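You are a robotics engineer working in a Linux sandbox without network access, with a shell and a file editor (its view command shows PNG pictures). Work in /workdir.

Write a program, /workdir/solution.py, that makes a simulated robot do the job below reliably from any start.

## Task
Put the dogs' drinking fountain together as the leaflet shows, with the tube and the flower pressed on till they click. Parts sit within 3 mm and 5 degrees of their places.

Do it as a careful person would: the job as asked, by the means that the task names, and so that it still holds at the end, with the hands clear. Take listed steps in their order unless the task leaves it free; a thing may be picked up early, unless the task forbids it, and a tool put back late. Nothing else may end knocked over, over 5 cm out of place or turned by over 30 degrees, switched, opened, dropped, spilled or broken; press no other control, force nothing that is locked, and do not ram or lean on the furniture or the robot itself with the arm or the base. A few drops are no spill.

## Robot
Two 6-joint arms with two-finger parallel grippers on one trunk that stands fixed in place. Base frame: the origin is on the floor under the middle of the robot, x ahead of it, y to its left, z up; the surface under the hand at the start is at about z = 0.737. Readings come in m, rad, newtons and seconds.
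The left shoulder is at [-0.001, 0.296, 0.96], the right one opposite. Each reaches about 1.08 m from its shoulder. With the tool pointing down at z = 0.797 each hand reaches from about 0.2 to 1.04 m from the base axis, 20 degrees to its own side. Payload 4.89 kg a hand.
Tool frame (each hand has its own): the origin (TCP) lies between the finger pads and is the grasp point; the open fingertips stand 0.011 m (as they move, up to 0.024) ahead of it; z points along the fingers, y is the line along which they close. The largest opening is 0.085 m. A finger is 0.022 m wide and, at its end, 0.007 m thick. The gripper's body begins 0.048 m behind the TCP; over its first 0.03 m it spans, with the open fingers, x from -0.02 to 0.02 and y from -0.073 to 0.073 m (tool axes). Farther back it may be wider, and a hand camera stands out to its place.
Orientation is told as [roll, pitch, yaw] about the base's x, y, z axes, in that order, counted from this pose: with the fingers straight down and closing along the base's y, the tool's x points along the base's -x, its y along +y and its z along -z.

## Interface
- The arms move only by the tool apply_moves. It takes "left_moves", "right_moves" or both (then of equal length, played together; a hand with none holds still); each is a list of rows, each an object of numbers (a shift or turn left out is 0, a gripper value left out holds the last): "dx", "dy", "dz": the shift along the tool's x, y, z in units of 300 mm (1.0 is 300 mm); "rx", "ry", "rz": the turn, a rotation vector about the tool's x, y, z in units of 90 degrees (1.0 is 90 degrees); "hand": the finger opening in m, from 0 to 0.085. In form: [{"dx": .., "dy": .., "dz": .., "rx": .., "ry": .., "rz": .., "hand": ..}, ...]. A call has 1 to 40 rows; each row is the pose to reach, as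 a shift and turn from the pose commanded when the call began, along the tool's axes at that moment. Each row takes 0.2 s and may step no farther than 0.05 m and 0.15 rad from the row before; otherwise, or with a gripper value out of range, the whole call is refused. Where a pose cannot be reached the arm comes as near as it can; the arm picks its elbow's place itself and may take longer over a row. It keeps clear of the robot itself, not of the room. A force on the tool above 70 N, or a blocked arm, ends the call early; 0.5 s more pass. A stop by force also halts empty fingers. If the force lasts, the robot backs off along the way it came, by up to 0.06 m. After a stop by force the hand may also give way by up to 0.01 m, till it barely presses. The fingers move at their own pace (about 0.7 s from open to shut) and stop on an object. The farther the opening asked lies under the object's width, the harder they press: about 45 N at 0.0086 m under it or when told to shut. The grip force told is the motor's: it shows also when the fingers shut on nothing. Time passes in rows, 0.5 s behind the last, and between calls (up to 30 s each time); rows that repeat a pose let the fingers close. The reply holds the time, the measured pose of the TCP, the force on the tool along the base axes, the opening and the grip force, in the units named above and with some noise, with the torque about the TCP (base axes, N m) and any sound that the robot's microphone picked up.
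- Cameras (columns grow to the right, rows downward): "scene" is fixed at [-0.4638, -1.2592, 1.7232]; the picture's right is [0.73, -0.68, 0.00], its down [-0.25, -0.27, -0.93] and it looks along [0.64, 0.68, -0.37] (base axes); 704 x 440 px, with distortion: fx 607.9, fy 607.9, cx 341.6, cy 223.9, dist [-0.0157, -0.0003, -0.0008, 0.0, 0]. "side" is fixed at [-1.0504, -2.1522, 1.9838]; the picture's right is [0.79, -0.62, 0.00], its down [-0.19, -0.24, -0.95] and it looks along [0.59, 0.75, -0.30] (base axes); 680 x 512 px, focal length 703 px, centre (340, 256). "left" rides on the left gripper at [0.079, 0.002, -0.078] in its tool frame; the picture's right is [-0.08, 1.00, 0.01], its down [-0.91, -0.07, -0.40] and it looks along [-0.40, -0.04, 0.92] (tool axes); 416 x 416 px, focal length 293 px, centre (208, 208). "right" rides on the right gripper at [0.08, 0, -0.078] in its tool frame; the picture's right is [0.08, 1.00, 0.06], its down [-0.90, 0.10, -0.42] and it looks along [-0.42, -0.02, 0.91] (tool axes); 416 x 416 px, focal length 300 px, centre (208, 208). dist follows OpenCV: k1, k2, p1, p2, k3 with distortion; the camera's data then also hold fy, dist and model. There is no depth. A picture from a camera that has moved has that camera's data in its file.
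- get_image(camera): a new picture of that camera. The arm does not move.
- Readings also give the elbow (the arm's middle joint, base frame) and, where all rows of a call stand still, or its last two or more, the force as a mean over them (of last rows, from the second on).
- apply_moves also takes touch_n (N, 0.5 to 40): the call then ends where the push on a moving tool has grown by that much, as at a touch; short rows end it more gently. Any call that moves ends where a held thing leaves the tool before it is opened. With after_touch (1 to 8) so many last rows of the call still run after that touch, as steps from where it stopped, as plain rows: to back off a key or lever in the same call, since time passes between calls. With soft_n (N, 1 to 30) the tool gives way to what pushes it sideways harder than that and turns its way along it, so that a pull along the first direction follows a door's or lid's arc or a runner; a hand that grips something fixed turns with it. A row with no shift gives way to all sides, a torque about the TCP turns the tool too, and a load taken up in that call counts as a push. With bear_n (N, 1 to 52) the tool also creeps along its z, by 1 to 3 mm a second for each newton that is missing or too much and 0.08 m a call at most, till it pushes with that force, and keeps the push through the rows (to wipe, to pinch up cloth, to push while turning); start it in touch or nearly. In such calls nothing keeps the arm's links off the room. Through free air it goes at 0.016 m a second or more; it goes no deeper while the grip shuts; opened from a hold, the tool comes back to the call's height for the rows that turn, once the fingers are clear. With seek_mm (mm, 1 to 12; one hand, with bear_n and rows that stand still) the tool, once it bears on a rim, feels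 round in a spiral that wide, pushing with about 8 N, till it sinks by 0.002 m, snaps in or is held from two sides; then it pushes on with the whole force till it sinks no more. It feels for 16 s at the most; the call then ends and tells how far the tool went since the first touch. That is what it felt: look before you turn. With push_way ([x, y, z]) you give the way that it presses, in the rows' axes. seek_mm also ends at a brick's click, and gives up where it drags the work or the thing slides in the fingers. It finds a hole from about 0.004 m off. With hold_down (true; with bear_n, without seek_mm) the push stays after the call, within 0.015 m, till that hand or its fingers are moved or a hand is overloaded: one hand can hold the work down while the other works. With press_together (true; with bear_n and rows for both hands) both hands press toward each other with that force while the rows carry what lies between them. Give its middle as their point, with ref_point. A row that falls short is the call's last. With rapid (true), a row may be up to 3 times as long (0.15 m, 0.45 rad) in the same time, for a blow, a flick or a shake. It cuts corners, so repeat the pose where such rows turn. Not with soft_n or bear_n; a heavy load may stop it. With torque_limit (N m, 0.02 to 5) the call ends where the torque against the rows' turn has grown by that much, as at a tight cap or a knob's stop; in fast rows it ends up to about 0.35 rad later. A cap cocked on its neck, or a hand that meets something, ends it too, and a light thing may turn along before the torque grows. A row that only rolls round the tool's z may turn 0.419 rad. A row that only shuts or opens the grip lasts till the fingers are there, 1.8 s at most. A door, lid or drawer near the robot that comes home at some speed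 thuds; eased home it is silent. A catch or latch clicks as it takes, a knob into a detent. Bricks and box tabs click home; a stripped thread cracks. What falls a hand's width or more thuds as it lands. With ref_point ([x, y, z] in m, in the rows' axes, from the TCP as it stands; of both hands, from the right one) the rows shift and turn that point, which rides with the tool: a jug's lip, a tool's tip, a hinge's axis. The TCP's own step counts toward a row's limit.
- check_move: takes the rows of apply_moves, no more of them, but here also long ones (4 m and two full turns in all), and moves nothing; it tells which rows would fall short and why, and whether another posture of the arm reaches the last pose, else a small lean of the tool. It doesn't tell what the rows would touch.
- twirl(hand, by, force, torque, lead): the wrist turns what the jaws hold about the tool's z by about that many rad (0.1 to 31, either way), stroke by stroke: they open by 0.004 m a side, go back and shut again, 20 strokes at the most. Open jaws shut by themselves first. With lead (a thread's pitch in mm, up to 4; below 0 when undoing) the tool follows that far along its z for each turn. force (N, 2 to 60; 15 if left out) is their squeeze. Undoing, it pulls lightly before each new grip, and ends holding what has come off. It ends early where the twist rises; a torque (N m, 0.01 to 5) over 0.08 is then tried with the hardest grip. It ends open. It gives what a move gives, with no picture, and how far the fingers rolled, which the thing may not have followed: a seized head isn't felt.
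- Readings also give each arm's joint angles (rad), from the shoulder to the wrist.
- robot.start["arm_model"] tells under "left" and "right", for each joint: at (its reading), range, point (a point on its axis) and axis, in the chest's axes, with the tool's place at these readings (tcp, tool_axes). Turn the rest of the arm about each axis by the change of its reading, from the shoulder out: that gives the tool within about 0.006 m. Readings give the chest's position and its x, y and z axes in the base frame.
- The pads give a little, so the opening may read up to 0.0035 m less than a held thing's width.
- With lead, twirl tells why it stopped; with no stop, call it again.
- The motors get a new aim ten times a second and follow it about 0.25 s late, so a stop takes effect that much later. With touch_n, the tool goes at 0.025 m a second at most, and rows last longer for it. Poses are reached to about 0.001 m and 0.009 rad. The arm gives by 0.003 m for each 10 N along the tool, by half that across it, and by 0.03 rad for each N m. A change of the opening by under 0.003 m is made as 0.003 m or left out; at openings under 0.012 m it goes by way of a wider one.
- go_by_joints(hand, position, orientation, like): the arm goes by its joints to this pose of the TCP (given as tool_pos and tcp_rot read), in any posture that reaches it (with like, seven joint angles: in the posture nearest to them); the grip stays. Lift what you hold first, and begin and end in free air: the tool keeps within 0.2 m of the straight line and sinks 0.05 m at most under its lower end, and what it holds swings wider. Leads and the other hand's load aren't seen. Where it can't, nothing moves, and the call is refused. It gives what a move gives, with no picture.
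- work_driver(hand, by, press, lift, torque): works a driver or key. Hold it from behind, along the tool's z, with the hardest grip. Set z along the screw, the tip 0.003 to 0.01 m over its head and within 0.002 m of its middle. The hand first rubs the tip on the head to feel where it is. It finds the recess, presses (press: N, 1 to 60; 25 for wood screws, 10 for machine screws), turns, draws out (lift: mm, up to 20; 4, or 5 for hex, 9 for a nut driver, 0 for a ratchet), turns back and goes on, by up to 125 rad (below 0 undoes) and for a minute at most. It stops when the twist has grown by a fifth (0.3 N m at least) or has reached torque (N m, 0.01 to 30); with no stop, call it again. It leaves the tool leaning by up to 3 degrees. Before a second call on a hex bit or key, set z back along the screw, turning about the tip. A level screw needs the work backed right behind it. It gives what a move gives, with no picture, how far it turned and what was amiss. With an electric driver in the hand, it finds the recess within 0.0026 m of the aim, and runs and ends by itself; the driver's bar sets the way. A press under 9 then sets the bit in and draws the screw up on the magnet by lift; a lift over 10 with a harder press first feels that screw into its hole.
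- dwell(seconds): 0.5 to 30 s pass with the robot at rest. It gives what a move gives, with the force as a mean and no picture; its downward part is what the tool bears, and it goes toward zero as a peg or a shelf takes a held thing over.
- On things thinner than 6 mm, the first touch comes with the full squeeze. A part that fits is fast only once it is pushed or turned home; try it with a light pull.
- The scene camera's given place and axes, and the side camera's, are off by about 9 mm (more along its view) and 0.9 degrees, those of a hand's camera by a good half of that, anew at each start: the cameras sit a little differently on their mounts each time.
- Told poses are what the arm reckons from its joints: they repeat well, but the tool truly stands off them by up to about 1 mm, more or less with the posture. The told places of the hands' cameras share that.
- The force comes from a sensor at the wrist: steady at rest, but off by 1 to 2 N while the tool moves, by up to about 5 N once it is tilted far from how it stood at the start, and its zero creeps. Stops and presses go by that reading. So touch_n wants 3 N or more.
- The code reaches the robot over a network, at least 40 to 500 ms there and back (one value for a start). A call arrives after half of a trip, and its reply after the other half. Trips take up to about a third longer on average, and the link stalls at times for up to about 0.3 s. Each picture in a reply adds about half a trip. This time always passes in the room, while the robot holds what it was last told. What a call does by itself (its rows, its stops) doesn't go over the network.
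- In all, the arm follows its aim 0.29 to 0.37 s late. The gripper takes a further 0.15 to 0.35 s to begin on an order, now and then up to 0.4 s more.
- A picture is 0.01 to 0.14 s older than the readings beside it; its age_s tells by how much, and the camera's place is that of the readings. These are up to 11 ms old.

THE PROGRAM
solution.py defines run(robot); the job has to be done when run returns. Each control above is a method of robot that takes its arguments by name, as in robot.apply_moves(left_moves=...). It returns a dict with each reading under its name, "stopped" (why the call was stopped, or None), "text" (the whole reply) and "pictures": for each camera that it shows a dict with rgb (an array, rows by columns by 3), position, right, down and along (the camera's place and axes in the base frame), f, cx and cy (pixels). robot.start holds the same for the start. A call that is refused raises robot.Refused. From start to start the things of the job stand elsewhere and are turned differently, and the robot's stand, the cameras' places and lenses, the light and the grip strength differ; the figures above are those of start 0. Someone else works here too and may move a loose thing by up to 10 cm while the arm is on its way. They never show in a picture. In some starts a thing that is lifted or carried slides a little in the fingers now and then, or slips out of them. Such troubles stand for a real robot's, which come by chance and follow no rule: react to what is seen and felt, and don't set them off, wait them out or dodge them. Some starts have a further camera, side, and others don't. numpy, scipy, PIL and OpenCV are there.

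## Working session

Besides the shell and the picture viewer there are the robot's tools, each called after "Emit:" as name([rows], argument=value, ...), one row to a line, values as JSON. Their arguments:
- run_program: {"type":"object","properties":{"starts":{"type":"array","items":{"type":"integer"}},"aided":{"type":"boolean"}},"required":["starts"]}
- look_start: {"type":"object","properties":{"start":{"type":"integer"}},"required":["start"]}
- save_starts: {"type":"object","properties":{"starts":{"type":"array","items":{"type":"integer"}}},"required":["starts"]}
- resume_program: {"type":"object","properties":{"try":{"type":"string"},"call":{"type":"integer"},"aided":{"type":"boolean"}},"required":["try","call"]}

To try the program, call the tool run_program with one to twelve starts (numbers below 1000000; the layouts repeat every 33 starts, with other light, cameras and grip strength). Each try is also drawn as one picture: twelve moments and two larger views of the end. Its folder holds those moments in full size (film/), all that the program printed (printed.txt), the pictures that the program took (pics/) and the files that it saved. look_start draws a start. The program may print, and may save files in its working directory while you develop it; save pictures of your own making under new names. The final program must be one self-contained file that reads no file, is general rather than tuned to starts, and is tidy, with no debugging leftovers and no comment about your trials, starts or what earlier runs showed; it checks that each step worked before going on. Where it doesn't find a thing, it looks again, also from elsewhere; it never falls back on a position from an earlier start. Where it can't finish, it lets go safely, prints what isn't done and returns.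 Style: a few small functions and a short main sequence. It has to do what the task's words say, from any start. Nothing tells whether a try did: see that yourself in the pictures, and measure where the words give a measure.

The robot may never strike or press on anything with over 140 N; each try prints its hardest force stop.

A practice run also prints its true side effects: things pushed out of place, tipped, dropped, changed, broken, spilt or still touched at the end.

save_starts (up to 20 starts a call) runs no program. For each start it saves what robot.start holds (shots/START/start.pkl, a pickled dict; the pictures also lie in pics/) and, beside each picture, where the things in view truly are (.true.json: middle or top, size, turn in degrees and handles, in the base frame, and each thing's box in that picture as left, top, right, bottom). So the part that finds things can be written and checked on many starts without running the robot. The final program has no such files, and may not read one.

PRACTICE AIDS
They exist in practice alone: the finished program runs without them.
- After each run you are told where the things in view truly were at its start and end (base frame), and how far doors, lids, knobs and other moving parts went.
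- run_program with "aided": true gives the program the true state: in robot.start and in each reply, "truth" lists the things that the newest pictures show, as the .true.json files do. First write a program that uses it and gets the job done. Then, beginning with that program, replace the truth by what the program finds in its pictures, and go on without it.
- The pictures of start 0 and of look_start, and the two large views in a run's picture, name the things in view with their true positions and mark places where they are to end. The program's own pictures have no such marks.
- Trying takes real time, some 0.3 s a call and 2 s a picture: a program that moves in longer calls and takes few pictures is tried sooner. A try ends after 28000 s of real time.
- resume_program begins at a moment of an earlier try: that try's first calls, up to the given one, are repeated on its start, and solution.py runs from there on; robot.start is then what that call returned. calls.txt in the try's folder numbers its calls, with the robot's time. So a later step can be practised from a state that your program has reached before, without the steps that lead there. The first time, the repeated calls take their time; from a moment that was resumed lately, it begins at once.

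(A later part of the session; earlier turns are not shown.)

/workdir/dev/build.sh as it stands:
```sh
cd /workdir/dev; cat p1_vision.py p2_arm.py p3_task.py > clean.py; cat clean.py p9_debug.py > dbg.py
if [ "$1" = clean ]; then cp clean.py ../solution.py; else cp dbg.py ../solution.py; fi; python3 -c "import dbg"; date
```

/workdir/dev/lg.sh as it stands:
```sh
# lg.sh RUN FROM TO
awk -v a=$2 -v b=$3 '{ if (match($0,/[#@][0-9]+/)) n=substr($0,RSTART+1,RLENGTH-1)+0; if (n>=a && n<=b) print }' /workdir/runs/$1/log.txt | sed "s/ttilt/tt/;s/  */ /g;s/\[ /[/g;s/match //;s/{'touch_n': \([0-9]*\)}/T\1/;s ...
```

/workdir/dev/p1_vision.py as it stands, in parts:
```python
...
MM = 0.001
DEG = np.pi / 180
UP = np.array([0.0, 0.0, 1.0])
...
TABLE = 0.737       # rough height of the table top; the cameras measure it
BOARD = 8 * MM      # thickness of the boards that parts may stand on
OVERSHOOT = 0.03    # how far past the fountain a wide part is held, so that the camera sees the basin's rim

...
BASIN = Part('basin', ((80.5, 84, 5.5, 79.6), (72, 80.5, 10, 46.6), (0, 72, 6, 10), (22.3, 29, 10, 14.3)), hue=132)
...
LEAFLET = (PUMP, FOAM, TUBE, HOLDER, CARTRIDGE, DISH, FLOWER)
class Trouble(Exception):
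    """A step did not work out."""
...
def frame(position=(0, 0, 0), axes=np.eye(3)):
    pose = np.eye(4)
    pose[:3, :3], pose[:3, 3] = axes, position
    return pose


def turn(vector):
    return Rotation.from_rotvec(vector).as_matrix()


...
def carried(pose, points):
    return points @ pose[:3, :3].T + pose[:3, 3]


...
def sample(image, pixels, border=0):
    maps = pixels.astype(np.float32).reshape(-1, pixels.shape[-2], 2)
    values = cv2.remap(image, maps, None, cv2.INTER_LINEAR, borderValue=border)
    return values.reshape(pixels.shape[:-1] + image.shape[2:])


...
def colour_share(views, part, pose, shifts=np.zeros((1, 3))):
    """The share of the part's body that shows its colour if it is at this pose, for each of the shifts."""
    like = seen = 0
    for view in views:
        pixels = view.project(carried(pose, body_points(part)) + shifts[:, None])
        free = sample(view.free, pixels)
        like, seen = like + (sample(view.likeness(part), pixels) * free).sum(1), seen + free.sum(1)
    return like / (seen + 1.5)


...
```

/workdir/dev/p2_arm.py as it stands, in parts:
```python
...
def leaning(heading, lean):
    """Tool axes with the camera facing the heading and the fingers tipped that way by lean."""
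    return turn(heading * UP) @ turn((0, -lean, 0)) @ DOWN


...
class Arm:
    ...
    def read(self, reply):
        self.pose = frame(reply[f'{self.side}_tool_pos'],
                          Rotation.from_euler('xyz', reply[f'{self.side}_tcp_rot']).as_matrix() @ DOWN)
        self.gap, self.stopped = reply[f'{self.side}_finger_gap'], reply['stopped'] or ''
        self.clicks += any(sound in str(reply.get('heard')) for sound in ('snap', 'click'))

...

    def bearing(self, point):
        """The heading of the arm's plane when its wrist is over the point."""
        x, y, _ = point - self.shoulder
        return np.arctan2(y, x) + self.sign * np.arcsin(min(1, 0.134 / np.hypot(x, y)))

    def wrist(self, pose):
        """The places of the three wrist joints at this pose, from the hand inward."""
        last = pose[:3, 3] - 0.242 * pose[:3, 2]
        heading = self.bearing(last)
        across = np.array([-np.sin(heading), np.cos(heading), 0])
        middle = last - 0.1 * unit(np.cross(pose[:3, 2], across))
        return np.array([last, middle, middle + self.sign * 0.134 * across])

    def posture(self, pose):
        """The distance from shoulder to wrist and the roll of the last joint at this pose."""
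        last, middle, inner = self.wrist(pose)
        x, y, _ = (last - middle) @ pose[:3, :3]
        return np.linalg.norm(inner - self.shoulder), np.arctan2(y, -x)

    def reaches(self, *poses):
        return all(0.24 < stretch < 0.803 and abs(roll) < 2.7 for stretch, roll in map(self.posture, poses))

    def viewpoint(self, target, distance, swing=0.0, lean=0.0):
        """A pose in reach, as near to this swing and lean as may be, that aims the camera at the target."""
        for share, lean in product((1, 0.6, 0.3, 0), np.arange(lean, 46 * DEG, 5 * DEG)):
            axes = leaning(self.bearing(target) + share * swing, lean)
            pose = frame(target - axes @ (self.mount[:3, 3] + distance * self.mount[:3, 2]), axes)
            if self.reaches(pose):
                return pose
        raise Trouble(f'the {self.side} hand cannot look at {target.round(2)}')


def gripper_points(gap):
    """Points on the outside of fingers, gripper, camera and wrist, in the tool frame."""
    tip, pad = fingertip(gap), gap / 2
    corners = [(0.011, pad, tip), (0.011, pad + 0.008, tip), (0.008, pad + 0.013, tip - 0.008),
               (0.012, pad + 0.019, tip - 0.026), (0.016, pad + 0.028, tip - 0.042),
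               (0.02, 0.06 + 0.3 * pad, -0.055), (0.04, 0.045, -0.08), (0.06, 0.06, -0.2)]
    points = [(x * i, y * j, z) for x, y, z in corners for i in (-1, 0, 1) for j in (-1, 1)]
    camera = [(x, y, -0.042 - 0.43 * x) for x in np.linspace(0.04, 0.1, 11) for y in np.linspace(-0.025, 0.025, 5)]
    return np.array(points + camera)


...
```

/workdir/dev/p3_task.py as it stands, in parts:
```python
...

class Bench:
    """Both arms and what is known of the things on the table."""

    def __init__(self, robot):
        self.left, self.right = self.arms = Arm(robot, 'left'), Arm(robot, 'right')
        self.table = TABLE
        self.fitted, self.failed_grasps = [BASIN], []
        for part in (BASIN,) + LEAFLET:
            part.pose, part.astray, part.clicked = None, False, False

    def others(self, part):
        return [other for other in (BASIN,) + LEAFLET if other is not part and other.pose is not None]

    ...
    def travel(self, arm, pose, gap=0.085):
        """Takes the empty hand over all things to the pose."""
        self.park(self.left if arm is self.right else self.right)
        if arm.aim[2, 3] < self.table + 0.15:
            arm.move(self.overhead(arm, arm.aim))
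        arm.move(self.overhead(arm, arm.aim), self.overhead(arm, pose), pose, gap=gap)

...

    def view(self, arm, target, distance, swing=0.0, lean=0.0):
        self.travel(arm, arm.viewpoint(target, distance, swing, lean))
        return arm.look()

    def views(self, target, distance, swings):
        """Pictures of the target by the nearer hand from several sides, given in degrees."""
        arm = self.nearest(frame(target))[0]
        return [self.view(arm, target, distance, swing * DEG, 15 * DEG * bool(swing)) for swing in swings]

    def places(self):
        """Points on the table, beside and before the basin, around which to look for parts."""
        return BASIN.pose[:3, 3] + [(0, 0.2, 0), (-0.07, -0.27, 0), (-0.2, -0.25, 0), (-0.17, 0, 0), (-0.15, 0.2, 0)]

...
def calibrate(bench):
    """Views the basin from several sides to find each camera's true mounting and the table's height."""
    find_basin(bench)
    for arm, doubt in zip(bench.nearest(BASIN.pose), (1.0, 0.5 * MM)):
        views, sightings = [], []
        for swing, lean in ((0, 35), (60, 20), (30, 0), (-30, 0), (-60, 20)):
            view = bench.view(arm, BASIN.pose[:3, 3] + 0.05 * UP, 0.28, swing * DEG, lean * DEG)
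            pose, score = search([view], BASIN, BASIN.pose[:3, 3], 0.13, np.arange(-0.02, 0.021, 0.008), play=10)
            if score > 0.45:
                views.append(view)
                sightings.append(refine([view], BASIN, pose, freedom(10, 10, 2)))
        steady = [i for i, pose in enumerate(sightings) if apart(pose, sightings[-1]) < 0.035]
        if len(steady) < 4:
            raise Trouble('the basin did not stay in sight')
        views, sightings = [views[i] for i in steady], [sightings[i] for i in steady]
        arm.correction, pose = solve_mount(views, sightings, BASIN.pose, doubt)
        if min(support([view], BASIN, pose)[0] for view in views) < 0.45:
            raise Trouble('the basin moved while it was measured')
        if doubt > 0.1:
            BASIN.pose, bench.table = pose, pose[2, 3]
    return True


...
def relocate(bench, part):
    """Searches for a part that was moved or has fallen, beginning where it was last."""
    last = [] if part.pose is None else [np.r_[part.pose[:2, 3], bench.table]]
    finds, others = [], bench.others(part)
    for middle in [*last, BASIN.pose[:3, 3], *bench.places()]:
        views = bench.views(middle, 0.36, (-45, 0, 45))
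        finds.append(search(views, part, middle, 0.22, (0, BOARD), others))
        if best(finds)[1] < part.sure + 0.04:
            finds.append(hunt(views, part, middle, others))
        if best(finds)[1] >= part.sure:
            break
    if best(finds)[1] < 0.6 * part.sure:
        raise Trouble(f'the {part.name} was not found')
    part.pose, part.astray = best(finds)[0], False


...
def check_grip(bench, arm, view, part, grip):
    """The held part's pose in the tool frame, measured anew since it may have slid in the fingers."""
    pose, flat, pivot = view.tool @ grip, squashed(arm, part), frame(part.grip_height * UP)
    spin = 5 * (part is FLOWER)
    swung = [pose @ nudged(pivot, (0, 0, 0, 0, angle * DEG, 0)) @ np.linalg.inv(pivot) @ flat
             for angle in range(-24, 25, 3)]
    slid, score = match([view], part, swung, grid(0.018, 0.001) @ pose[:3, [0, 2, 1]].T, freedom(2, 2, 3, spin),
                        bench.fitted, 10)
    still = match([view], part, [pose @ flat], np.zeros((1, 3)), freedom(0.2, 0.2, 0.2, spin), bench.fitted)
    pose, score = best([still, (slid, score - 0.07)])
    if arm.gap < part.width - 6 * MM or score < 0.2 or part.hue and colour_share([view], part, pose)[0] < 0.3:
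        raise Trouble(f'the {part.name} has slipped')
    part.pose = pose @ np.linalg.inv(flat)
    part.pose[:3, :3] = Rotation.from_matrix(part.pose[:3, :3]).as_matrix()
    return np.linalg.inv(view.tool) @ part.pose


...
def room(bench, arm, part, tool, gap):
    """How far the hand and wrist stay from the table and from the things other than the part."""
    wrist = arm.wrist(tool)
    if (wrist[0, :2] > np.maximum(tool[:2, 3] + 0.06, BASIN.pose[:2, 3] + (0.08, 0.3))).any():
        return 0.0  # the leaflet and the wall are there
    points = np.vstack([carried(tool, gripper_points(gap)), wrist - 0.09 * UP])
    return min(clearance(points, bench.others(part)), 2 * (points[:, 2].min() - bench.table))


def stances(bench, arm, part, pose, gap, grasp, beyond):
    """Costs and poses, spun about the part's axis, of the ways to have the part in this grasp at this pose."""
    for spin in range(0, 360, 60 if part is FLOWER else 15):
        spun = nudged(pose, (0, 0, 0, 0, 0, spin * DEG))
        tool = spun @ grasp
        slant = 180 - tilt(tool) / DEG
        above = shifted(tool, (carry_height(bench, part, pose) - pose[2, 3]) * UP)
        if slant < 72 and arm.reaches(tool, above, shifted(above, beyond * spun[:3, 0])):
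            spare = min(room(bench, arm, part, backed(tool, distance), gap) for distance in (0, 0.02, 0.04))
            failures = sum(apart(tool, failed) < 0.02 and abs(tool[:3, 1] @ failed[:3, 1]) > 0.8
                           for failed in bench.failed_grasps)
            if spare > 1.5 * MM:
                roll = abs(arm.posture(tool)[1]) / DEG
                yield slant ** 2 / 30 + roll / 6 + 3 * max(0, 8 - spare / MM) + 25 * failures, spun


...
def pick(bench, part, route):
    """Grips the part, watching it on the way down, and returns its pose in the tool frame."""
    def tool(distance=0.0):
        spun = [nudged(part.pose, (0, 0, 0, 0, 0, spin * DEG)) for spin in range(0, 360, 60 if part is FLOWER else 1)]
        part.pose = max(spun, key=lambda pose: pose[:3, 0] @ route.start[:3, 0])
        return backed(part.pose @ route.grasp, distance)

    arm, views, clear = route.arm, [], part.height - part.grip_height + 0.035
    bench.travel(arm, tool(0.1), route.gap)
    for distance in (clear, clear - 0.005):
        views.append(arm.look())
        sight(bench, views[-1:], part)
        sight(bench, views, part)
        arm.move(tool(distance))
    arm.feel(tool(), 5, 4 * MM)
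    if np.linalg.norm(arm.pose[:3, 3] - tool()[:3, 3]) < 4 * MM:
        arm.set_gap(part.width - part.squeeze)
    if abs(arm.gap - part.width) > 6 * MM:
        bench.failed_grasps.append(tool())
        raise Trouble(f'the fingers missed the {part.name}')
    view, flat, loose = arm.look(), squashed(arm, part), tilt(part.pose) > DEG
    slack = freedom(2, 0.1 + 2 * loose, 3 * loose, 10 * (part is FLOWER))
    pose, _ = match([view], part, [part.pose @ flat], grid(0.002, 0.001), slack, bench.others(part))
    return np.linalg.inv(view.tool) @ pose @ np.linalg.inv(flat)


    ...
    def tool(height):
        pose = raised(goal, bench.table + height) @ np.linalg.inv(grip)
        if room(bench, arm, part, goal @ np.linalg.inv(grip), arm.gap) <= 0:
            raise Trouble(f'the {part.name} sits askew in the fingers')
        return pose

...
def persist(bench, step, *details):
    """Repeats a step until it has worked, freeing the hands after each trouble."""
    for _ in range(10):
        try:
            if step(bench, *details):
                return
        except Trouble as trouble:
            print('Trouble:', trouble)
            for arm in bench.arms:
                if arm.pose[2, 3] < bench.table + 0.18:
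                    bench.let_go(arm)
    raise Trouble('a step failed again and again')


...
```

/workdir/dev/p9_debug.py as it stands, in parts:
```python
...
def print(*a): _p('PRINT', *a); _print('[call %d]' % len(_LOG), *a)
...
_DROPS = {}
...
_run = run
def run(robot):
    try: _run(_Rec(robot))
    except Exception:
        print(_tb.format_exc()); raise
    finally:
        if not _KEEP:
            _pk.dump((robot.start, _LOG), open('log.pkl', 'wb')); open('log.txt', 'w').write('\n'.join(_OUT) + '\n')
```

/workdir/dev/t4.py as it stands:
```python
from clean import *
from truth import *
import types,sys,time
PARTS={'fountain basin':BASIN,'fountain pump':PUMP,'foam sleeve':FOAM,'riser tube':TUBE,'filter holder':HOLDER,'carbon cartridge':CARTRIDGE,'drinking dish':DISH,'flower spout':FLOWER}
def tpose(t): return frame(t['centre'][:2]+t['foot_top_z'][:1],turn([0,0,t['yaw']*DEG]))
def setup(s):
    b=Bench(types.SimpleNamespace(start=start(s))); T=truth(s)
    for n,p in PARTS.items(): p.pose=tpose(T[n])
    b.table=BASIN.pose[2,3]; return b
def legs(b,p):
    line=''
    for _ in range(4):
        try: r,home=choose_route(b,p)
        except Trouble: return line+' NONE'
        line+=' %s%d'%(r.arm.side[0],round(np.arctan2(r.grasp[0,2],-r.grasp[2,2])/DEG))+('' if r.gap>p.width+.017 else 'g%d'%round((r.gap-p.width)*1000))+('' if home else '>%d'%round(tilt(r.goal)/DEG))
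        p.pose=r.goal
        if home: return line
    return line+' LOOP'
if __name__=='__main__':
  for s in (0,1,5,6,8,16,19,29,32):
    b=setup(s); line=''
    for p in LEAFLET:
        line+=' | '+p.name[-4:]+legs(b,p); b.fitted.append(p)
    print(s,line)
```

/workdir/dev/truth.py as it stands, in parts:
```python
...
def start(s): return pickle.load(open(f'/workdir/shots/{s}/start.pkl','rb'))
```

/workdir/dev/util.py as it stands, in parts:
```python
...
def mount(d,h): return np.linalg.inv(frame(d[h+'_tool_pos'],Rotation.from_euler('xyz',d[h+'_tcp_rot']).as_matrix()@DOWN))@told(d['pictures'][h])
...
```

```bash
cd /workdir/dev; python3 - <<'E'
import re
def sub(f,a,b):
    s=open(f).read(); assert s.count(a)==1,(f,a,s.count(a)); open(f,'w').write(s.replace(a,b))
sub('p1_vision.py',"""        free = sample(view.free, pixels)
        like, seen""","""        free = sample(view.free, pixels, 1)
        like, seen""")
s=open('p2_arm.py').read()
i=s.index("\n    def viewpoint"); j=s.index("\n\ndef gripper_points")
open('p2_arm.py','w').write(s[:i]+s[j:])
sub('p2_arm.py',"""    def bearing(self""","""    def holds(self, part):
        return abs(self.gap - part.width) < 7.5 * MM

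    def bearing(self""")
f='p3_task.py'
sub(f,"""class Bench:""",'''def facing():
    """The basin's pose, turned so that its x points away from the robot."""
    return frame(BASIN.pose[:3, 3], turn(np.arctan2(BASIN.pose[1, 3], BASIN.pose[0, 3]) * UP))


def leftward(arm, pose):
    """How far left of the basin, where the wall is, the wrist comes at this pose."""
    return carried(np.linalg.inv(facing()), arm.wrist(pose))[:, 1].max()


def viewpoint(arm, target, distance, swing, lean):
    """A pose, as near to this swing and lean in degrees as is possible, that aims the camera at the target."""
    options = product(range(swing - 90, swing + 91, 15), range(-20, 46, 5))
    for swing, lean in sorted(options, key=lambda option: 3 * abs(option[0] - swing) + abs(option[1] - lean)):
        axes = leaning(arm.bearing(target) + swing * DEG, lean * DEG)
        pose = frame(target - axes @ (arm.mount[:3, 3] + distance * arm.mount[:3, 2]), axes)
        if arm.reaches(pose) and leftward(arm, pose) < ELBOW_ROOM:
            return pose
    raise Trouble(f'the {arm.side} hand cannot look at {target.round(2)}')


class Bench:''')
sub('p1_vision.py',"OVERSHOOT = 0.03 ","ELBOW_ROOM = 0.47   # how far left of the basin a wrist is well clear of the wall\nOVERSHOOT = 0.03 ")
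sub(f,"self.table = TABLE","self.table, self.wall = TABLE, ELBOW_ROOM + 0.1")
sub(f,"""    def view(self, arm, target, distance, swing=0.0, lean=0.0):
        self.travel(arm, arm.viewpoint(target, distance, swing, lean))""","""    def view(self, arm, target, distance, swing=0, lean=0):
        self.travel(arm, viewpoint(arm, target, distance, swing, lean))""")
sub(f,"swing * DEG, 15 * DEG * bool(swing))","swing, 15 * bool(swing))")
sub(f,"0.28, swing * DEG, lean * DEG)","0.28, swing, lean)")
sub(f,"""        return BASIN.pose[:3, 3] + [(0, 0.2, 0), (-0.07, -0.27, 0), (-0.2, -0.25, 0), (-0.17, 0, 0), (-0.15, 0.2, 0)]""",
"""        return carried(facing(), np.array([(-0.02, 0.25, 0), (-0.05, -0.28, 0), (-0.2, -0.26, 0), (0.08, -0.3, 0),
                                           (-0.18, 0, 0), (-0.15, 0.27, 0)]))""")
sub(f,"""    finds, others = [], bench.others(part)
    for middle in [*last""","""    finds, others, part.pose = [], bench.others(part), None
    for middle in [*last""")
sub(f,"if arm.gap < part.width - 6 * MM or score","if not arm.holds(part) or score")
sub(f,"""    if abs(arm.gap - part.width) > 6 * MM:
        bench.failed""","""    if not arm.holds(part):
        bench.failed""")
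sub(f,"if abs(arm.gap - part.width) > 6 * MM:","if not arm.holds(part):")
sub(f,"""    if (wrist[0, :2] > np.maximum(tool[:2, 3] + 0.06, BASIN.pose[:2, 3] + (0.08, 0.3))).any():
""","""    if wrist[0, 0] > max(tool[0, 3] + 0.06, BASIN.pose[0, 3] + 0.08) or leftward(arm, tool) > bench.wall:
""")
sub(f,"""                roll = abs(arm.posture(tool)[1]) / DEG
                yield slant ** 2 / 30 + roll / 6 + 3 * max(0, 8 - spare / MM) + 25 * failures, spun""",
"""                roll = abs(arm.posture(tool)[1]) / DEG
                cramp = 3 * max(0, 8 - spare / MM) + 0.6 * max(0, leftward(arm, tool) - ELBOW_ROOM) / MM
                yield slant ** 2 / 30 + roll / 6 + cramp + 25 * failures, spun""")
sub(f,"""            for arm in bench.arms:
                if arm.pose[2, 3] < bench.table + 0.18:""","""            for arm in bench.arms:
                if 'blocked' in arm.stopped and leftward(arm, arm.pose) > ELBOW_ROOM:
                    bench.wall = leftward(arm, arm.pose) - 0.03
                if arm.pose[2, 3] < bench.table + 0.18:""")
E
cat > ed.py <<'E'
def sub(f,a,b):
    s=open(f).read(); assert s.count(a)==1,(f,a,s.count(a)); open(f,'w').write(s.replace(a,b))
V,A,T,D='p1_vision.py','p2_arm.py','p3_task.py','p9_debug.py'
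E
sh build.sh; sed -i 's/for s in (0,1,5,6,8,16,19,29,32)/for s in map(int,sys.argv[1:])/' t4.py; time python3 t4.py $(seq 0 32)
```

```text
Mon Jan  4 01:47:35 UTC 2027
0  | pump r0 | eeve r15 | tube r0 | lder r25 | idge r0 | dish r0 | ower r0
1  | pump r0 | eeve r15 | tube r0 | lder r0 | idge r0 | dish r20 | ower r0
2  | pump r0 | eeve l10 | tube r0 | lder r0 | idge r0 | dish r15 | ower r0
3  | pump l0 | eeve l0 | tube r0 | lder r5 | idge r0 | dish l0 | ower r0
4  | pump r0 | eeve r0 | tube r0 | lder r5 | idge r0 | dish r0 | ower r0
5  | pump r5 | eeve l0>0 r0 | tube r0 | lder r0 | idge r0 | dish l25 | ower r0
6  | pump l0 | eeve l0 | tube r0>0 l0 | lder l10 | idge l10 | dish l0 | ower l0
7  | pump l10 | eeve l10 | tube r5 | lder l15 | idge r5 | dish r10 | ower r5
8  | pump r10 | eeve l0>0 r5 | tube r5 | lder r10 | idge r5 | dish l20>0 r10 | ower r5
9  | pump l0 | eeve l0 | tube r0 | lder r0 | idge r0 | dish l0 | ower r0
10  | pump l0 | eeve l5 | tube r5 | lder r10 | idge r0 | dish l10 | ower r0
11  | pump l0 | eeve l5 | tube r5>0 l0 | lder l0 | idge l0 | dish l15 | ower l0
12  | pump r0 | eeve l5 | tube r0 | lder r0 | idge r0 | dish r10 | ower r0
13  | pump l5 | eeve l5 | tube r10 | lder l10 | idge r10 | dish r15 | ower r10
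14  | pump l5 | eeve l5 | tube r0 | lder r0 | idge r0 | dish l15 | ower r0
15  | pump l0 | eeve l5 | tube r0 | lder r0 | idge r0 | dish l0 | ower r0
16  | pump r5 | eeve l0>0 r0 | tube r0 | lder r5 | idge r0 | dish l10>0 r5 | ower r0
17  | pump l0 | eeve l0 | tube r5 | lder l0 | idge r0 | dish r10 | ower r0
18  | pump l0 | eeve l0 | tube r0 | lder r0 | idge r0 | dish l0 | ower r0
19  | pump l0 | eeve l0 | tube r15>0 l0 | lder l0 | idge l0 | dish l10 | ower l0
20  | pump l0 | eeve l0 | tube r0 | lder l0 | idge r0 | dish r10 | ower r0
21  | pump r0 | eeve l5 | tube r0 | lder l15 | idge r0 | dish r0 | ower r0
22  | pump l10 | eeve l10 | tube r0 | lder l15 | idge r0 | dish r5 | ower r0
23  | pump r0 | eeve r15 | tube r0 | lder r0 | idge r0 | dish r20 | ower r0
24  | pump l5 | eeve l5 | tube r0 | lder l15 | idge r0 | dish r0 | ower r0
25  | pump l0 | eeve l0 | tube r5 | lder l0 | idge r0 | dish r0 | ower r0
26  | pump l0 | eeve l0 | tube r5 | lder l0 | idge r5 | dish r10 | ower r5
27  | pump r0 | eeve r0 | tube r0 | lder r0 | idge r0 | dish l10>0 r0 | ower r0
28  | pump r0 | eeve l5>0 r0 | tube r0 | lder l5>0 r5 | idge r0 | dish r5 | ower r0
29  | pump r0 | eeve l10>0 r0 | tube r0 | lder r20 | idge r0 | dish r0 | ower r0
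30  | pump l0 | eeve l0 | tube r0 | lder r0 | idge r0 | dish l0 | ower r0
31  | pump l0 | eeve l0 | tube r5 | lder r5 | idge r0 | dish l5 | ower r0
32  | pump r5 | eeve r0 | tube r0 | lder r20 | idge r0 | dish r0 | ower r0
real	3m50.318s
user	3m44.585s
sys	0m0.144s
```

```bash
cd /workdir/dev; grep -h -B1 "left the tool" ../runs/01[0-2]_*/log.txt | grep -E "^#" | cut -c1-200 | sed 's/  */ /g' | head -20; python3 - <<'E'
from ed import *
sub(T,"if 'blocked' in arm.stopped and leftward","if 'blocked' in arm.stopped and BASIN.pose is not None and leftward")
sub(D,"""def run(robot):
    try:""","""_CHANCE = 0
def run(robot):
    g = np.random.default_rng(int(abs(sum(robot.start['pictures']['left']['position'])) * 1e6))
    _DROPS.update({p.name: g.uniform(0, 0.95) for p in LEAFLET if g.random() < _CHANCE})
    try:""")
E
sed -i 's/^_CHANCE = .*/_CHANCE = 0.6/' p9_debug.py; sh build.sh
```

```text
#61 130s l move<set_down<fit [842.1 138.6 784.6] [ -0.2 -0.2 -15.7] F [-0.4 0.8 -0.5] gap 54.7 1N stopped in row 1 (left hand): the held thing left the tool; the commanded pose is now the measured 
#79 177s l feel<pick<fit [841.1 137.9 770.5] [ 0. 0.1 -15.7] F [0. 0.7 0. ] gap 76.3 0N {'touch_n': 5} 
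#80 179s l set_gap<pick<fit [841.4 137.9 771.5] [ 0. 0.1 -15.7] F [-0.1 0.5 0.2] gap 56.9 0N stopped in row 1 (left hand): the held thing left the tool; the commanded pose is now the measured o
#58 105s l feel<pick<fit [819.8 196.8 778.3] [ 0.1 -0.1 -0.8] F [ 0.2 -0.2 0.9] gap 76.5 0N {'touch_n': 5} 
#59 107s l set_gap<pick<fit [819.6 196.8 777.5] [ 0. 0.1 -0.8] F [-0.2 -0.1 0.2] gap 54.0 1N stopped in row 1 (left hand): the held thing left the tool; the commanded pose is now the measured one
#75 136s r feel<pick<fit [ 715.6 -165.1 769.8] [-0.1 -0.3 14.6] F [-0.9 -1. -0.4] gap 76.5 0N {'touch_n': 5} 
#76 138s r set_gap<pick<fit [ 715.7 -165.1 769.6] [-0.1 -0.3 14.6] F [-0.6 -0.8 0.2] gap 54.8 1N stopped in row 1 (right hand): the held thing left the tool; the commanded pose is now the measured 
#79 162s l move<insert<fit [689.6 540.5 869.4] [-0.2 -5. 14.2] F [-0.5 0.9 -1.1] gap 53.0 1N stopped in row 6 (left hand): the held thing left the tool; the commanded pose is now the measured one
#86 174s l move<release<set_down [690.5 540.7 922.9] [-0.2 -4.8 14.2] F [-0.2 0.3 -0.5] gap 70.0 0N 
#58 98s l feel<pick<fit [801.1 245. 767.8] [ -0.1 -20. -0.7] F [0.4 0. 0. ] gap 76.4 0N {'touch_n': 5} 
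#59 100s l set_gap<pick<fit [801.1 245. 768. ] [ -0.2 -20.1 -0.7] F [0.6 0. 0.2] gap 54.8 3N stopped in row 1 (left hand): the held thing left the tool; the commanded pose is now the measured one
#118 196s r move<insert<fit [ 697.5 -119.2 899.8] [-0.2 -5.3 15.5] F [ 0.2 0.2 -1.1] gap 24.0 50N 
#119 199s r move<insert<fit [ 910.7 -110.3 901.1] [ 0. -5.5 14.9] F [0.3 0.2 0.4] gap 13.7 0N stopped in row 8 (right hand): the held thing left the tool; the commanded pose is now the measured one
#82 152s r move<insert<fit [ 873.5 -276.3 813.4] [ 0. 0.2 -0.1] F [ 0. 0.7 -0.7] gap 54.0 2N 
#83 154s r feel<lower<insert [ 873.9 -276.3 800.1] [ 0. 0.2 -0.1] F [ 0.7 0.4 -0.7] gap 56.9 9N {'touch_n': 4} stopped in row 6 (right hand): the held thing left the tool; the commanded pose is no
#90 167s r move<release<set_down [ 687.3 -277.3 933.7] [ 0. 0.2 -0.1] F [ 0.4 0.4 -0.8] gap 70.4 0N 
#66 127s l move<insert<fit [821.5 -18.3 814.3] [ 0.3 0.6 -15.2] F [-0.4 0. 0.3] gap 53.5 1N 
#67 129s l feel<lower<insert [821.9 -18.4 805.5] [ 0.3 0.6 -15.2] F [ 0. -0.1 0. ] gap 57.1 13N {'touch_n': 4} stopped in row 6 (left hand): the held thing left the tool; the commanded pose is no
#74 143s l move<release<set_down [836.4 323.9 934.5] [ 0.2 -2.8 -0.4] F [-0.4 -0.1 -0.2] gap 70.1 0N 
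#71 122s r move<insert<fit [ 876.1 -296.8 804.8] [-0.4 -0.2 -0.1] F [-0.3 0.7 -0.4] gap 53.2 2N 
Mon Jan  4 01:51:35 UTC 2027
```

Emit:
run_program(starts=[20,21,22,23,24,25,26,27], aided=true)

```text
start 20: the program ran to its end; ended at 2759 s after 871 calls; force stops 0; side effects: none; picture: runs/014_start20/film.png
truly, at the start (base frame, m): fountain basin middle [0.805, 0.055, 0.786], turned -87.0 degrees; fountain pump middle [0.699, 0.215, 0.776], turned 59.0 degrees; foam sleeve middle [0.691, 0.319, 0.766], turned -134.0 degrees; filter holder middle [0.819, 0.313, 0.768], turned 106.0 degrees; carbon cartridge middle [0.639, -0.229, 0.755], turned 34.0 degrees; drinking dish middle [0.845, -0.17, 0.77], turned 89.0 degrees; riser tube middle [0.911, -0.273, 0.795], turned -88.0 degrees; flower spout middle [0.659, -0.326, 0.76], turned 67.0 degrees; pump parts board middle [0.779, 0.303, 0.752], turned -85.0 degrees
truly, at the end (base frame, m): fountain basin middle [0.806, 0.055, 0.786], turned -87.0 degrees; fountain pump middle [0.806, 0.055, 0.774], turned 44.0 degrees; foam sleeve middle [0.806, 0.056, 0.773], turned -144.0 degrees; filter holder middle [0.806, 0.055, 0.807], turned 82.0 degrees; carbon cartridge middle [0.806, 0.055, 0.806], turned 65.0 degrees; drinking dish middle [0.807, 0.055, 0.835], turned 111.0 degrees; riser tube middle [0.806, 0.055, 0.825], turned 73.0 degrees; flower spout middle [0.596, -0.23, 0.76], turned 134.0 degrees; spout parts board middle [0.834, -0.194, 0.755], turned -75.0 degrees
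[call 84] Trouble: forced drop
[call 98] Trouble: the riser tube is not where it was
[call 193] Trouble: the riser tube does not go down; putting the riser tube back
[call 200] Trouble: the riser tube has to be taken anew
[call 255] Trouble: forced drop
[call 314] Trouble: forced drop
[call 355] Trouble: forced drop
[call 413] Trouble: the left arm fell short
[call 469] Trouble: the flower is not where it was
[call 527] Trouble: the flower is not where it was
[call 584] Trouble: the left arm fell short
[call 639] Trouble: the left arm fell short
[call 695] Trouble: the flower is not where it was
[call 753] Trouble: the flower is not where it was
[call 811] Trouble: the flower is not where it was
[call 869] Trouble: the flower is not where it was
[call 871] Stopped: a step failed again and again
[call 871] Not fitted: flower

start 21: the program ran to its end; ended at 70 s after 36 calls; force stops 0; side effects: none; picture: runs/014_start21/film.png
truly, at the start (base frame, m): fountain basin middle [0.72, -0.209, 0.782], turned -91.0 degrees; fountain pump middle [0.763, 0.003, 0.772], turned 169.0 degrees; foam sleeve middle [0.814, 0.107, 0.762], turned -12.0 degrees; filter holder middle [0.909, 0.018, 0.764], turned 80.0 degrees; carbon cartridge middle [0.67, -0.54, 0.759], turned 47.0 degrees; drinking dish middle [0.773, -0.429, 0.766], turned -7.0 degrees; riser tube middle [0.847, -0.55, 0.791], turned -61.0 degrees; flower spout middle [0.486, -0.452, 0.756], turned -177.0 degrees; spout parts board middle [0.751, -0.468, 0.751], turned -88.0 degrees; pump parts board middle [0.869, 0.023, 0.748], turned -111.0 degrees
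truly, at the end (base frame, m): fountain basin middle [0.72, -0.209, 0.782], turned -91.0 degrees; fountain pump middle [0.763, 0.003, 0.772], turned 169.0 degrees; foam sleeve middle [0.814, 0.107, 0.762], turned -12.0 degrees; filter holder middle [0.909, 0.018, 0.764], turned 80.0 degrees; carbon cartridge middle [0.67, -0.54, 0.759], turned 47.0 degrees; drinking dish middle [0.773, -0.429, 0.766], turned -7.0 degrees; riser tube middle [0.847, -0.55, 0.791], turned -61.0 degrees; flower spout middle [0.486, -0.452, 0.756], turned -177.0 degrees
[call 36] Stopped: the right arm fell short
[call 36] Not fitted: pump, foam sleeve, riser tube, filter holder, cartridge, drinking dish, flower

start 22: the program ran to its end; ended at 459 s after 240 calls; force stops 0; side effects: none; picture: runs/014_start22/film.png
truly, at the start (base frame, m): fountain basin middle [0.856, -0.048, 0.786], turned 15.0 degrees; fountain pump middle [0.727, 0.202, 0.776], turned -70.0 degrees; foam sleeve middle [0.742, 0.283, 0.766], turned -111.0 degrees; filter holder middle [0.845, 0.202, 0.768], turned -100.0 degrees; carbon cartridge middle [0.639, -0.377, 0.755], turned -25.0 degrees; drinking dish middle [0.85, -0.286, 0.77], turned -162.0 degrees; riser tube middle [0.935, -0.374, 0.795], turned 143.0 degrees; flower spout middle [0.645, -0.237, 0.76], turned -16.0 degrees; spout parts board middle [0.84, -0.297, 0.755], turned -86.0 degrees; pump parts board middle [0.82, 0.218, 0.752], turned -87.0 degrees
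truly, at the end (base frame, m): fountain basin middle [0.816, -0.017, 0.786], turned 13.0 degrees; fountain pump middle [0.727, 0.202, 0.776], turned -70.0 degrees; foam sleeve middle [0.742, 0.283, 0.766], turned -111.0 degrees; filter holder middle [0.845, 0.202, 0.768], turned -100.0 degrees; carbon cartridge middle [0.639, -0.377, 0.755], turned -25.0 degrees; drinking dish middle [0.85, -0.286, 0.77], turned -162.0 degrees; riser tube middle [0.935, -0.374, 0.795], turned 143.0 degrees; flower spout middle [0.645, -0.237, 0.76], turned -16.0 degrees; pump parts board middle [0.82, 0.218, 0.752], turned -87.0 degrees; fountain leaflet middle [1.12, -0.016, 0.879], turned -85.0 degrees; spout parts board middle [0.84, -0.297, 0.755], turned -86.0 degrees
[call 24] Trouble: the basin moved while it was measured
[call 48] Trouble: the basin did not stay in sight
[call 72] Trouble: the basin did not stay in sight
[call 96] Trouble: the basin did not stay in sight
[call 120] Trouble: the basin did not stay in sight
[call 144] Trouble: the basin did not stay in sight
[call 168] Trouble: the basin did not stay in sight
[call 192] Trouble: the basin did not stay in sight
[call 216] Trouble: the basin did not stay in sight
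[call 240] Trouble: the basin did not stay in sight
[call 240] Stopped: a step failed again and again
[call 240] Not fitted: pump, foam sleeve, riser tube, filter holder, cartridge, drinking dish, flower

start 23: the program ran to its end; ended at 499 s after 251 calls; force stops 0; side effects: none; picture: runs/014_start23/film.png
truly, at the start (base frame, m): fountain basin middle [0.836, -0.206, 0.77], turned -99.0 degrees; fountain pump middle [0.772, -0.001, 0.76], turned 23.0 degrees; foam sleeve middle [0.828, 0.134, 0.75], turned -73.0 degrees; filter holder middle [0.839, -0.399, 0.752], turned -132.0 degrees; carbon cartridge middle [0.744, -0.546, 0.747], turned 129.0 degrees; drinking dish middle [0.929, 0.03, 0.754], turned 42.0 degrees; riser tube middle [0.865, -0.519, 0.779], turned 106.0 degrees; flower spout middle [0.574, -0.421, 0.744], turned 133.0 degrees; pump parts board middle [0.882, 0.022, 0.736], turned -111.0 degrees
truly, at the end (base frame, m): fountain basin middle [0.836, -0.206, 0.77], turned -99.0 degrees; fountain pump middle [0.837, -0.207, 0.758], turned 15.0 degrees; foam sleeve middle [0.837, -0.206, 0.757], turned -20.0 degrees; filter holder middle [0.838, -0.207, 0.791], turned -113.0 degrees; carbon cartridge middle [0.837, -0.207, 0.79], turned -67.0 degrees; drinking dish middle [0.837, -0.207, 0.819], turned 22.0 degrees; riser tube middle [0.837, -0.207, 0.81], turned 121.0 degrees; flower spout middle [0.837, -0.207, 0.855], turned 150.0 degrees
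[call 44] Trouble: forced drop
[call 83] Trouble: forced drop
[call 161] Trouble: forced drop
[call 200] Trouble: forced drop
[call 251] The fountain is complete.

start 24: the program ran to its end; ended at 639 s after 204 calls; force stops 0; side effects: none; picture: runs/014_start24/film.png
truly, at the start (base frame, m): fountain basin middle [0.758, -0.158, 0.786], turned 165.0 degrees; fountain pump middle [0.833, 0.035, 0.776], turned -112.0 degrees; foam sleeve middle [0.82, 0.168, 0.766], turned 0.0 degrees; filter holder middle [0.946, 0.106, 0.768], turned 58.0 degrees; carbon cartridge middle [0.551, -0.38, 0.756], turned -10.0 degrees; drinking dish middle [0.839, -0.371, 0.77], turned 19.0 degrees; riser tube middle [0.889, -0.518, 0.795], turned 58.0 degrees; flower spout middle [0.72, -0.408, 0.768], turned 27.0 degrees; spout parts board middle [0.809, -0.418, 0.755], turned -81.0 degrees
truly, at the end (base frame, m): fountain basin middle [0.758, -0.158, 0.786], turned 165.0 degrees; fountain pump middle [0.758, -0.158, 0.774], turned -127.0 degrees; foam sleeve middle [0.758, -0.158, 0.773], turned -15.0 degrees; filter holder middle [0.946, 0.106, 0.768], turned 58.0 degrees; carbon cartridge middle [0.551, -0.38, 0.756], turned -10.0 degrees; drinking dish middle [0.839, -0.371, 0.77], turned 19.0 degrees; riser tube middle [0.889, -0.518, 0.795], turned 58.0 degrees; flower spout middle [0.72, -0.408, 0.768], turned 27.0 degrees
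[call 90] Trouble: the right arm fell short
[call 99] Trouble: the riser tube cannot be reached
[call 109] Trouble: the riser tube cannot be reached
[call 121] Trouble: the riser tube is not where it was
[call 133] Trouble: the riser tube cannot be reached
[call 150] Trouble: the fingers missed the riser tube
[call 164] Trouble: the riser tube is not where it was
[call 178] Trouble: the riser tube is not where it was
[call 192] Trouble: the riser tube is not where it was
[call 204] Trouble: the riser tube cannot be reached
[call 204] Stopped: a step failed again and again
[call 204] Not fitted: riser tube, filter holder, cartridge, drinking dish, flower

start 25: the program ran to its end; ended at 782 s after 339 calls; force stops 0; side effects: none; picture: runs/014_start25/film.png
truly, at the start (base frame, m): fountain basin middle [0.777, -0.026, 0.781], turned -63.0 degrees; fountain pump middle [0.728, 0.181, 0.771], turned -46.0 degrees; foam sleeve middle [0.733, 0.284, 0.761], turned -20.0 degrees; filter holder middle [0.856, 0.27, 0.763], turned -30.0 degrees; carbon cartridge middle [0.585, -0.294, 0.75], turned 48.0 degrees; drinking dish middle [0.863, -0.256, 0.765], turned 68.0 degrees; riser tube middle [0.949, -0.357, 0.79], turned 5.0 degrees; flower spout middle [0.675, -0.303, 0.755], turned -109.0 degrees; pump parts board middle [0.823, 0.251, 0.747], turned -88.0 degrees; spout parts board middle [0.845, -0.281, 0.75], turned -77.0 degrees
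truly, at the end (base frame, m): fountain basin middle [0.777, -0.026, 0.781], turned -63.0 degrees; fountain pump middle [0.778, -0.026, 0.769], turned -61.0 degrees; foam sleeve middle [0.778, -0.027, 0.768], turned -46.0 degrees; filter holder middle [0.778, -0.027, 0.802], turned -58.0 degrees; carbon cartridge middle [0.779, -0.026, 0.801], turned 75.0 degrees; drinking dish middle [0.778, -0.027, 0.83], turned 127.0 degrees; riser tube middle [0.778, -0.026, 0.82], turned 34.0 degrees; flower spout middle [0.778, -0.026, 0.865], turned -90.0 degrees
[call 71] Trouble: forced drop
[call 114] Trouble: forced drop
[call 153] Trouble: the fingers missed the riser tube
[call 229] Trouble: forced drop
[call 268] Trouble: forced drop
[call 289] Trouble: stopped in row 6 (right hand): the held thing left the tool; the commanded pose is now the measured one
[call 339] The fountain is complete.

start 26: the program ran to its end; ended at 561 s after 262 calls; force stops 0; side effects: none; picture: runs/014_start26/film.png
truly, at the start (base frame, m): fountain basin middle [0.804, 0.078, 0.774], turned 35.0 degrees; fountain pump middle [0.616, 0.33, 0.764], turned 86.0 degrees; foam sleeve middle [0.662, 0.415, 0.754], turned -104.0 degrees; filter holder middle [0.744, 0.308, 0.756], turned -1.0 degrees; carbon cartridge middle [0.767, -0.243, 0.751], turned -85.0 degrees; drinking dish middle [0.844, -0.142, 0.758], turned -177.0 degrees; riser tube middle [0.925, -0.243, 0.783], turned -172.0 degrees; flower spout middle [0.55, -0.151, 0.748], turned 53.0 degrees; pump parts board middle [0.719, 0.341, 0.74], turned -105.0 degrees; spout parts board middle [0.834, -0.161, 0.743], turned -86.0 degrees
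truly, at the end (base frame, m): fountain basin middle [0.804, 0.078, 0.774], turned 34.0 degrees; fountain pump middle [0.803, 0.077, 0.762], turned 73.0 degrees; foam sleeve middle [0.804, 0.078, 0.761], turned -139.0 degrees; filter holder middle [0.804, 0.078, 0.795], turned -36.0 degrees; carbon cartridge middle [0.804, 0.077, 0.794], turned -71.0 degrees; drinking dish middle [0.804, 0.078, 0.823], turned -160.0 degrees; riser tube middle [0.803, 0.077, 0.813], turned -128.0 degrees; flower spout middle [0.803, 0.077, 0.859], turned 30.0 degrees
[call 64] Trouble: forced drop
[call 106] Trouble: forced drop
[call 152] Trouble: forced drop
[call 211] Trouble: forced drop
[call 262] The fountain is complete.

start 27: the program ran to its end; ended at 1194 s after 297 calls; force stops 0; side effects: none; picture: runs/014_start27/film.png
truly, at the start (base frame, m): fountain basin middle [0.892, -0.213, 0.786], turned -104.0 degrees; fountain pump middle [0.783, 0.041, 0.776], turned -32.0 degrees; foam sleeve middle [0.774, 0.116, 0.766], turned 96.0 degrees; filter holder middle [0.874, -0.423, 0.768], turned 82.0 degrees; carbon cartridge middle [0.641, -0.413, 0.755], turned 91.0 degrees; drinking dish middle [0.91, 0.087, 0.77], turned 41.0 degrees; riser tube middle [0.894, -0.55, 0.795], turned -124.0 degrees; flower spout middle [0.756, -0.402, 0.768], turned 10.0 degrees; spout parts board middle [0.835, -0.443, 0.755], turned -91.0 degrees; pump parts board middle [0.873, 0.064, 0.752], turned -80.0 degrees
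truly, at the end (base frame, m): fountain basin middle [0.892, -0.213, 0.786], turned -104.0 degrees; fountain pump middle [0.892, -0.213, 0.774], turned -77.0 degrees; foam sleeve middle [0.892, -0.213, 0.773], turned 125.0 degrees; filter holder middle [0.874, -0.423, 0.768], turned 82.0 degrees; carbon cartridge middle [0.641, -0.413, 0.755], turned 91.0 degrees; drinking dish middle [0.91, 0.087, 0.77], turned 41.0 degrees; riser tube middle [0.879, -0.375, 0.771], turned -137.0 degrees; flower spout middle [0.756, -0.402, 0.768], turned 10.0 degrees; fountain leaflet middle [1.109, -0.323, 0.879], turned -98.0 degrees; spout parts board middle [0.835, -0.443, 0.755], turned -91.0 degrees; pump parts board middle [0.873, 0.064, 0.752], turned -80.0 degrees
truly, parts that move: pink gift box right inner wall turns from 90 (shut) to 0 (open) degrees: 0 at the start, 0 to 0 on the way, 0 at the end; pink gift box right front ear turns from 90 (shut) to 0 (open) degrees: -0 at the start, -0 to -0 on the way, -0 at the end
[call 62] Trouble: forced drop
[call 102] Trouble: forced drop
[call 140] Trouble: the riser tube is not where it was
[call 150] Trouble: the riser tube cannot be reached
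[call 186] Trouble: the riser tube is not where it was
[call 196] Trouble: the riser tube cannot be reached
[call 204] Trouble: the riser tube cannot be reached
[call 214] Trouble: the riser tube is not where it was
[call 251] Trouble: the right arm fell short
[call 263] Trouble: the riser tube is not where it was
[call 295] Trouble: the riser tube is not where it was
[call 297] Stopped: a step failed again and again
[call 297] Not fitted: riser tube, filter holder, cartridge, drinking dish, flower
```

```bash
cd /workdir; sh dev/lg.sh 014_start21 29 36; echo; sh dev/lg.sh 014_start24 84 112 | grep -v "settle"; python3 - <<'E'
import pickle
for n,c in (('014_start21',36),('014_start24',90)):
    st,log=pickle.load(open(f'/workdir/runs/{n}/log.pkl','rb')); print([l for l in log[c-1][2]['text'].split('\n') if not l.startswith('left')])
E
```

```text
#29 l move<park [305.6 185.4 1039.7] [-0.1 -0.4 -20.5] F [1.6 -1. -0.6] gap 85.3 0N 
#30 r move<travel [452. -327.1 987.4] [0. -15. -44.2] F [0.3 -1. -0.6] gap 85.3 0N 
#32 r move<travel [397.5 -486.2 987.6] [0.1 -15.2 5.7] F [0.2 0.2 -0.7] gap 85.3 0N 
 @33 search survey riser tube 0.47 [845.7 -549.6 749.9] tilt 0.0 err [-1.3 0.4 -0.1] tt 0
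 @33 search survey cartridge 0.83 [670.6 -540.3 750. ] tilt 0.0 err [0.6 -0.3 -0. ] tt 0
 @33 search survey drinking dish 0.68 [773.5 -429.9 750. ] tilt 0.0 err [0.5 -0.9 -0. ] tt 0
 @33 search survey flower 0.74 [486. -452.1 742. ] tilt 0.0 err [0. -0.1 -0. ] tt 0
#34 r move<travel [309.1 -271.4 986.9] [0. -15.1 -42.5] F [0.7 -0.6 -1.1] gap 85.3 0N 
#36 r move<travel [277.5 -375.4 986.8] [0. -15.1 -9.7] F [0.3 0.4 -1.1] gap 85.3 0N right hand out of reach, approached as far as the arm can: row 6 (row 6: the arm would
PRINT Stopped: the right arm fell short
PRINT Not fitted: pump, foam sleeve, riser tube, filter holder, cartridge, drinking dish, flower

#84 l feel<lower<insert [757.4 -157.4 788.1] [0. -5.3 -30.3] F [-0.3 0.5 1.4] gap 55.9 8N T4 TOUCH
#85 l set_gap<let_go<insert [757.4 -157.4 788.1] [0.1 -5.3 -30.3] F [-0.2 0.2 0.3] gap 67.7 0N 
#86 l move<let_go [756.3 -157.1 937.9] [0.1 -5.3 -30.3] F [-0.4 -0.1 -0.3] gap 67.7 0N 
#87 l move<travel [738.1 -146.8 922.8] [0. -0.2 -30.9] F [-0.4 -0.1 0.3] gap 85.1 0N 
 @88 sight_fountain fountain 0.72 [758.4 -157.7 747.9] tilt 0.0 err [0.4 0.3 1.9] tt 0
 @88 seated foam sleeve 0.82 [758.5 -158. 762.4] tilt 0.1 err [0.5 0. 1.4] tt 0
 @88 seated foam sleeve 0.82 [757.1 -157.3 765.1] tilt 1.2 err [-0.7 0.6 4.1] tt 0
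 @88 seated done True
 @88 choose_route bring riser tube direct cost 40 right lean 10 gap 33 goal tilt 0
#89 l move<park [323.3 202.6 1039.6] [-0.1 0.2 -16.5] F [0. 0. -0.2] gap 85.1 0N 
#90 r move<travel [484.5 234.5 952.7] [1.1 -8.5 31.3] F [1. -0.4 -0.1] gap 32.9 0N right hand out of reach, approached as far as the arm can: row 22 (row 22: the arm woul
PRINT Trouble: the right arm fell short
#91 r move<travel [652.9 -157.6 1045.2] [0.1 -0.4 10.3] F [0.6 0.3 -0.1] gap 85.1 0N 
 @92 sight_fountain fountain 0.83 [758.7 -157.9 747.9] tilt 0.0 err [0.7 0.1 1.9] tt 0
#93 r move<park [368.2 -560.3 1038.9] [0.4 -0.1 -47.9] F [0.5 0. -0.1] gap 85.1 0N 
#94 l move<travel [403.8 320.7 966. ] [-0.1 -15.2 27.6] F [-1.4 0. -0.3] gap 85.1 0N 
#96 l move<travel [403. 321.3 966. ] [-0.1 -15.2 27.5] F [-0.7 0.1 -0.1] gap 85.1 0N 
#98 l move<travel [451. 270.8 966.3] [-0.2 -15.2 57.8] F [-0.9 0.6 -0.6] gap 85.1 0N 
 @99 search relocate riser tube 0.40 [560.3 592.1 747.9] tilt 0.0 err [-328.7 1110.1 -6.1] tt 0
 @99 hunt relocate riser tube 0.52 [576.1 513.9 771.2] tilt 102.5 err [-273.3 1037.7 -32.7] tt 0
PRINT Trouble: the riser tube cannot be reached
#100 l move<park [321.8 204. 1039.8] [-0.1 -0.1 -16.4] F [0.1 0.4 -0.3] gap 85.1 0N 
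#101 r move<travel [652.3 -156.1 1043.4] [0.2 0.3 10.1] F [0. 0.4 -0.8] gap 85.1 0N 
 @102 sight_fountain fountain 0.82 [758.2 -158. 747.9] tilt 0.0 err [0.2 -0. 1.9] tt 0
#103 r move<park [371.8 -562.7 1041.1] [0.2 -0.2 -47.2] F [0.6 0.2 0.1] gap 85.1 0N 
#104 l move<travel [472.1 360. 924.2] [-0.1 -30.2 55.1] F [-1.2 0.8 -0.1] gap 85.1 0N 
#106 l move<travel [472.8 359.2 924.2] [0. -30.2 55. ] F [-0.3 0.4 0. ] gap 85.1 0N 
#108 l move<travel [521.3 353.3 939.2] [0.2 -25. 69.9] F [-1.1 0.2 -0.4] gap 85.1 0N 
 @109 search relocate riser tube 0.30 [614.2 737. 755.9] tilt 0.0 err [-274.8 1255. 1.9] tt 0
 @109 hunt relocate riser tube 0.54 [593.1 498.6 779.3] tilt 112.6 err [-262. 1033.5 -31.5] tt 0
PRINT Trouble: the riser tube cannot be reached
#110 l move<park [321.7 203.6 1040.3] [0. 0. -16.6] F [0.2 0.6 -0.6] gap 85.1 0N 
#111 r move<travel [654.9 -157.1 1043.1] [0. 0.2 10.2] F [0.1 -0.1 -0.6] gap 85.1 0N 
 @112 sight_fountain fountain 0.83 [758.6 -158.1 747.9] tilt 0.0 err [0.6 -0.1 1.9] tt 0
['t: 70.1', 'right_tool_pos: [0.2775, -0.3754, 0.9868]', 'right_tcp_rot: [0.0, -0.263, -0.169]', 'right_force: [0.3, 0.4, -1.1]', 'right_wrist_torque: [-0.05, 0.0, -0.01]', 'right_finger_gap: 0.0853', 'right_grasp_force: 0.1', 'right_joint angles: [-0.613, -1.154, 0.0, 2.559, 1.644, 1.457, -0.431]', 'right_elbow: [-0.2541, -0.1911, 1.1322]', "right hand out of reach, approached as far as the arm can: row 6 (row 6: the arm would meet the robot's body; short by 0.01 m and 0.052 rad)", "right joints allow a turn about the tool's z of: [1.396, -0.873]", 'chest position: [0.0001, 0.0001, 0.96]', 'chest axes: [[1.0, 0.0, -0.0001], [0.0, 1.0, -0.0001], [0.0001, 0.0001, 1.0]]']
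['t: 175.2', 'right_tool_pos: [0.4845, 0.2345, 0.9527]', 'right_tcp_rot: [0.019, -0.148, 0.546]', 'right_force: [1.0, -0.4, -0.1]', 'right_wrist_torque: [0.06, 0.14, 0.01]', 'right_finger_gap: 0.0329', 'right_grasp_force: 0.1', 'right_joint angles: [0.829, 0.661, 0.0, 1.216, 2.025, 1.593, 0.281]', 'right_elbow: [0.2309, -0.223, 1.295]', 'right hand out of reach, approached as far as the arm can: row 22 (row 22: the arm would meet the other arm; short by 0.022 m and 0.035 rad)', "right joints allow a turn about the tool's z of: [2.618, -3.316]", 'chest position: [-0.0, -0.0001, 0.96]', 'chest axes: [[1.0, 0.0001, 0.0], [-0.0001, 1.0, 0.0], [0.0, 0.0, 1.0]]']
```

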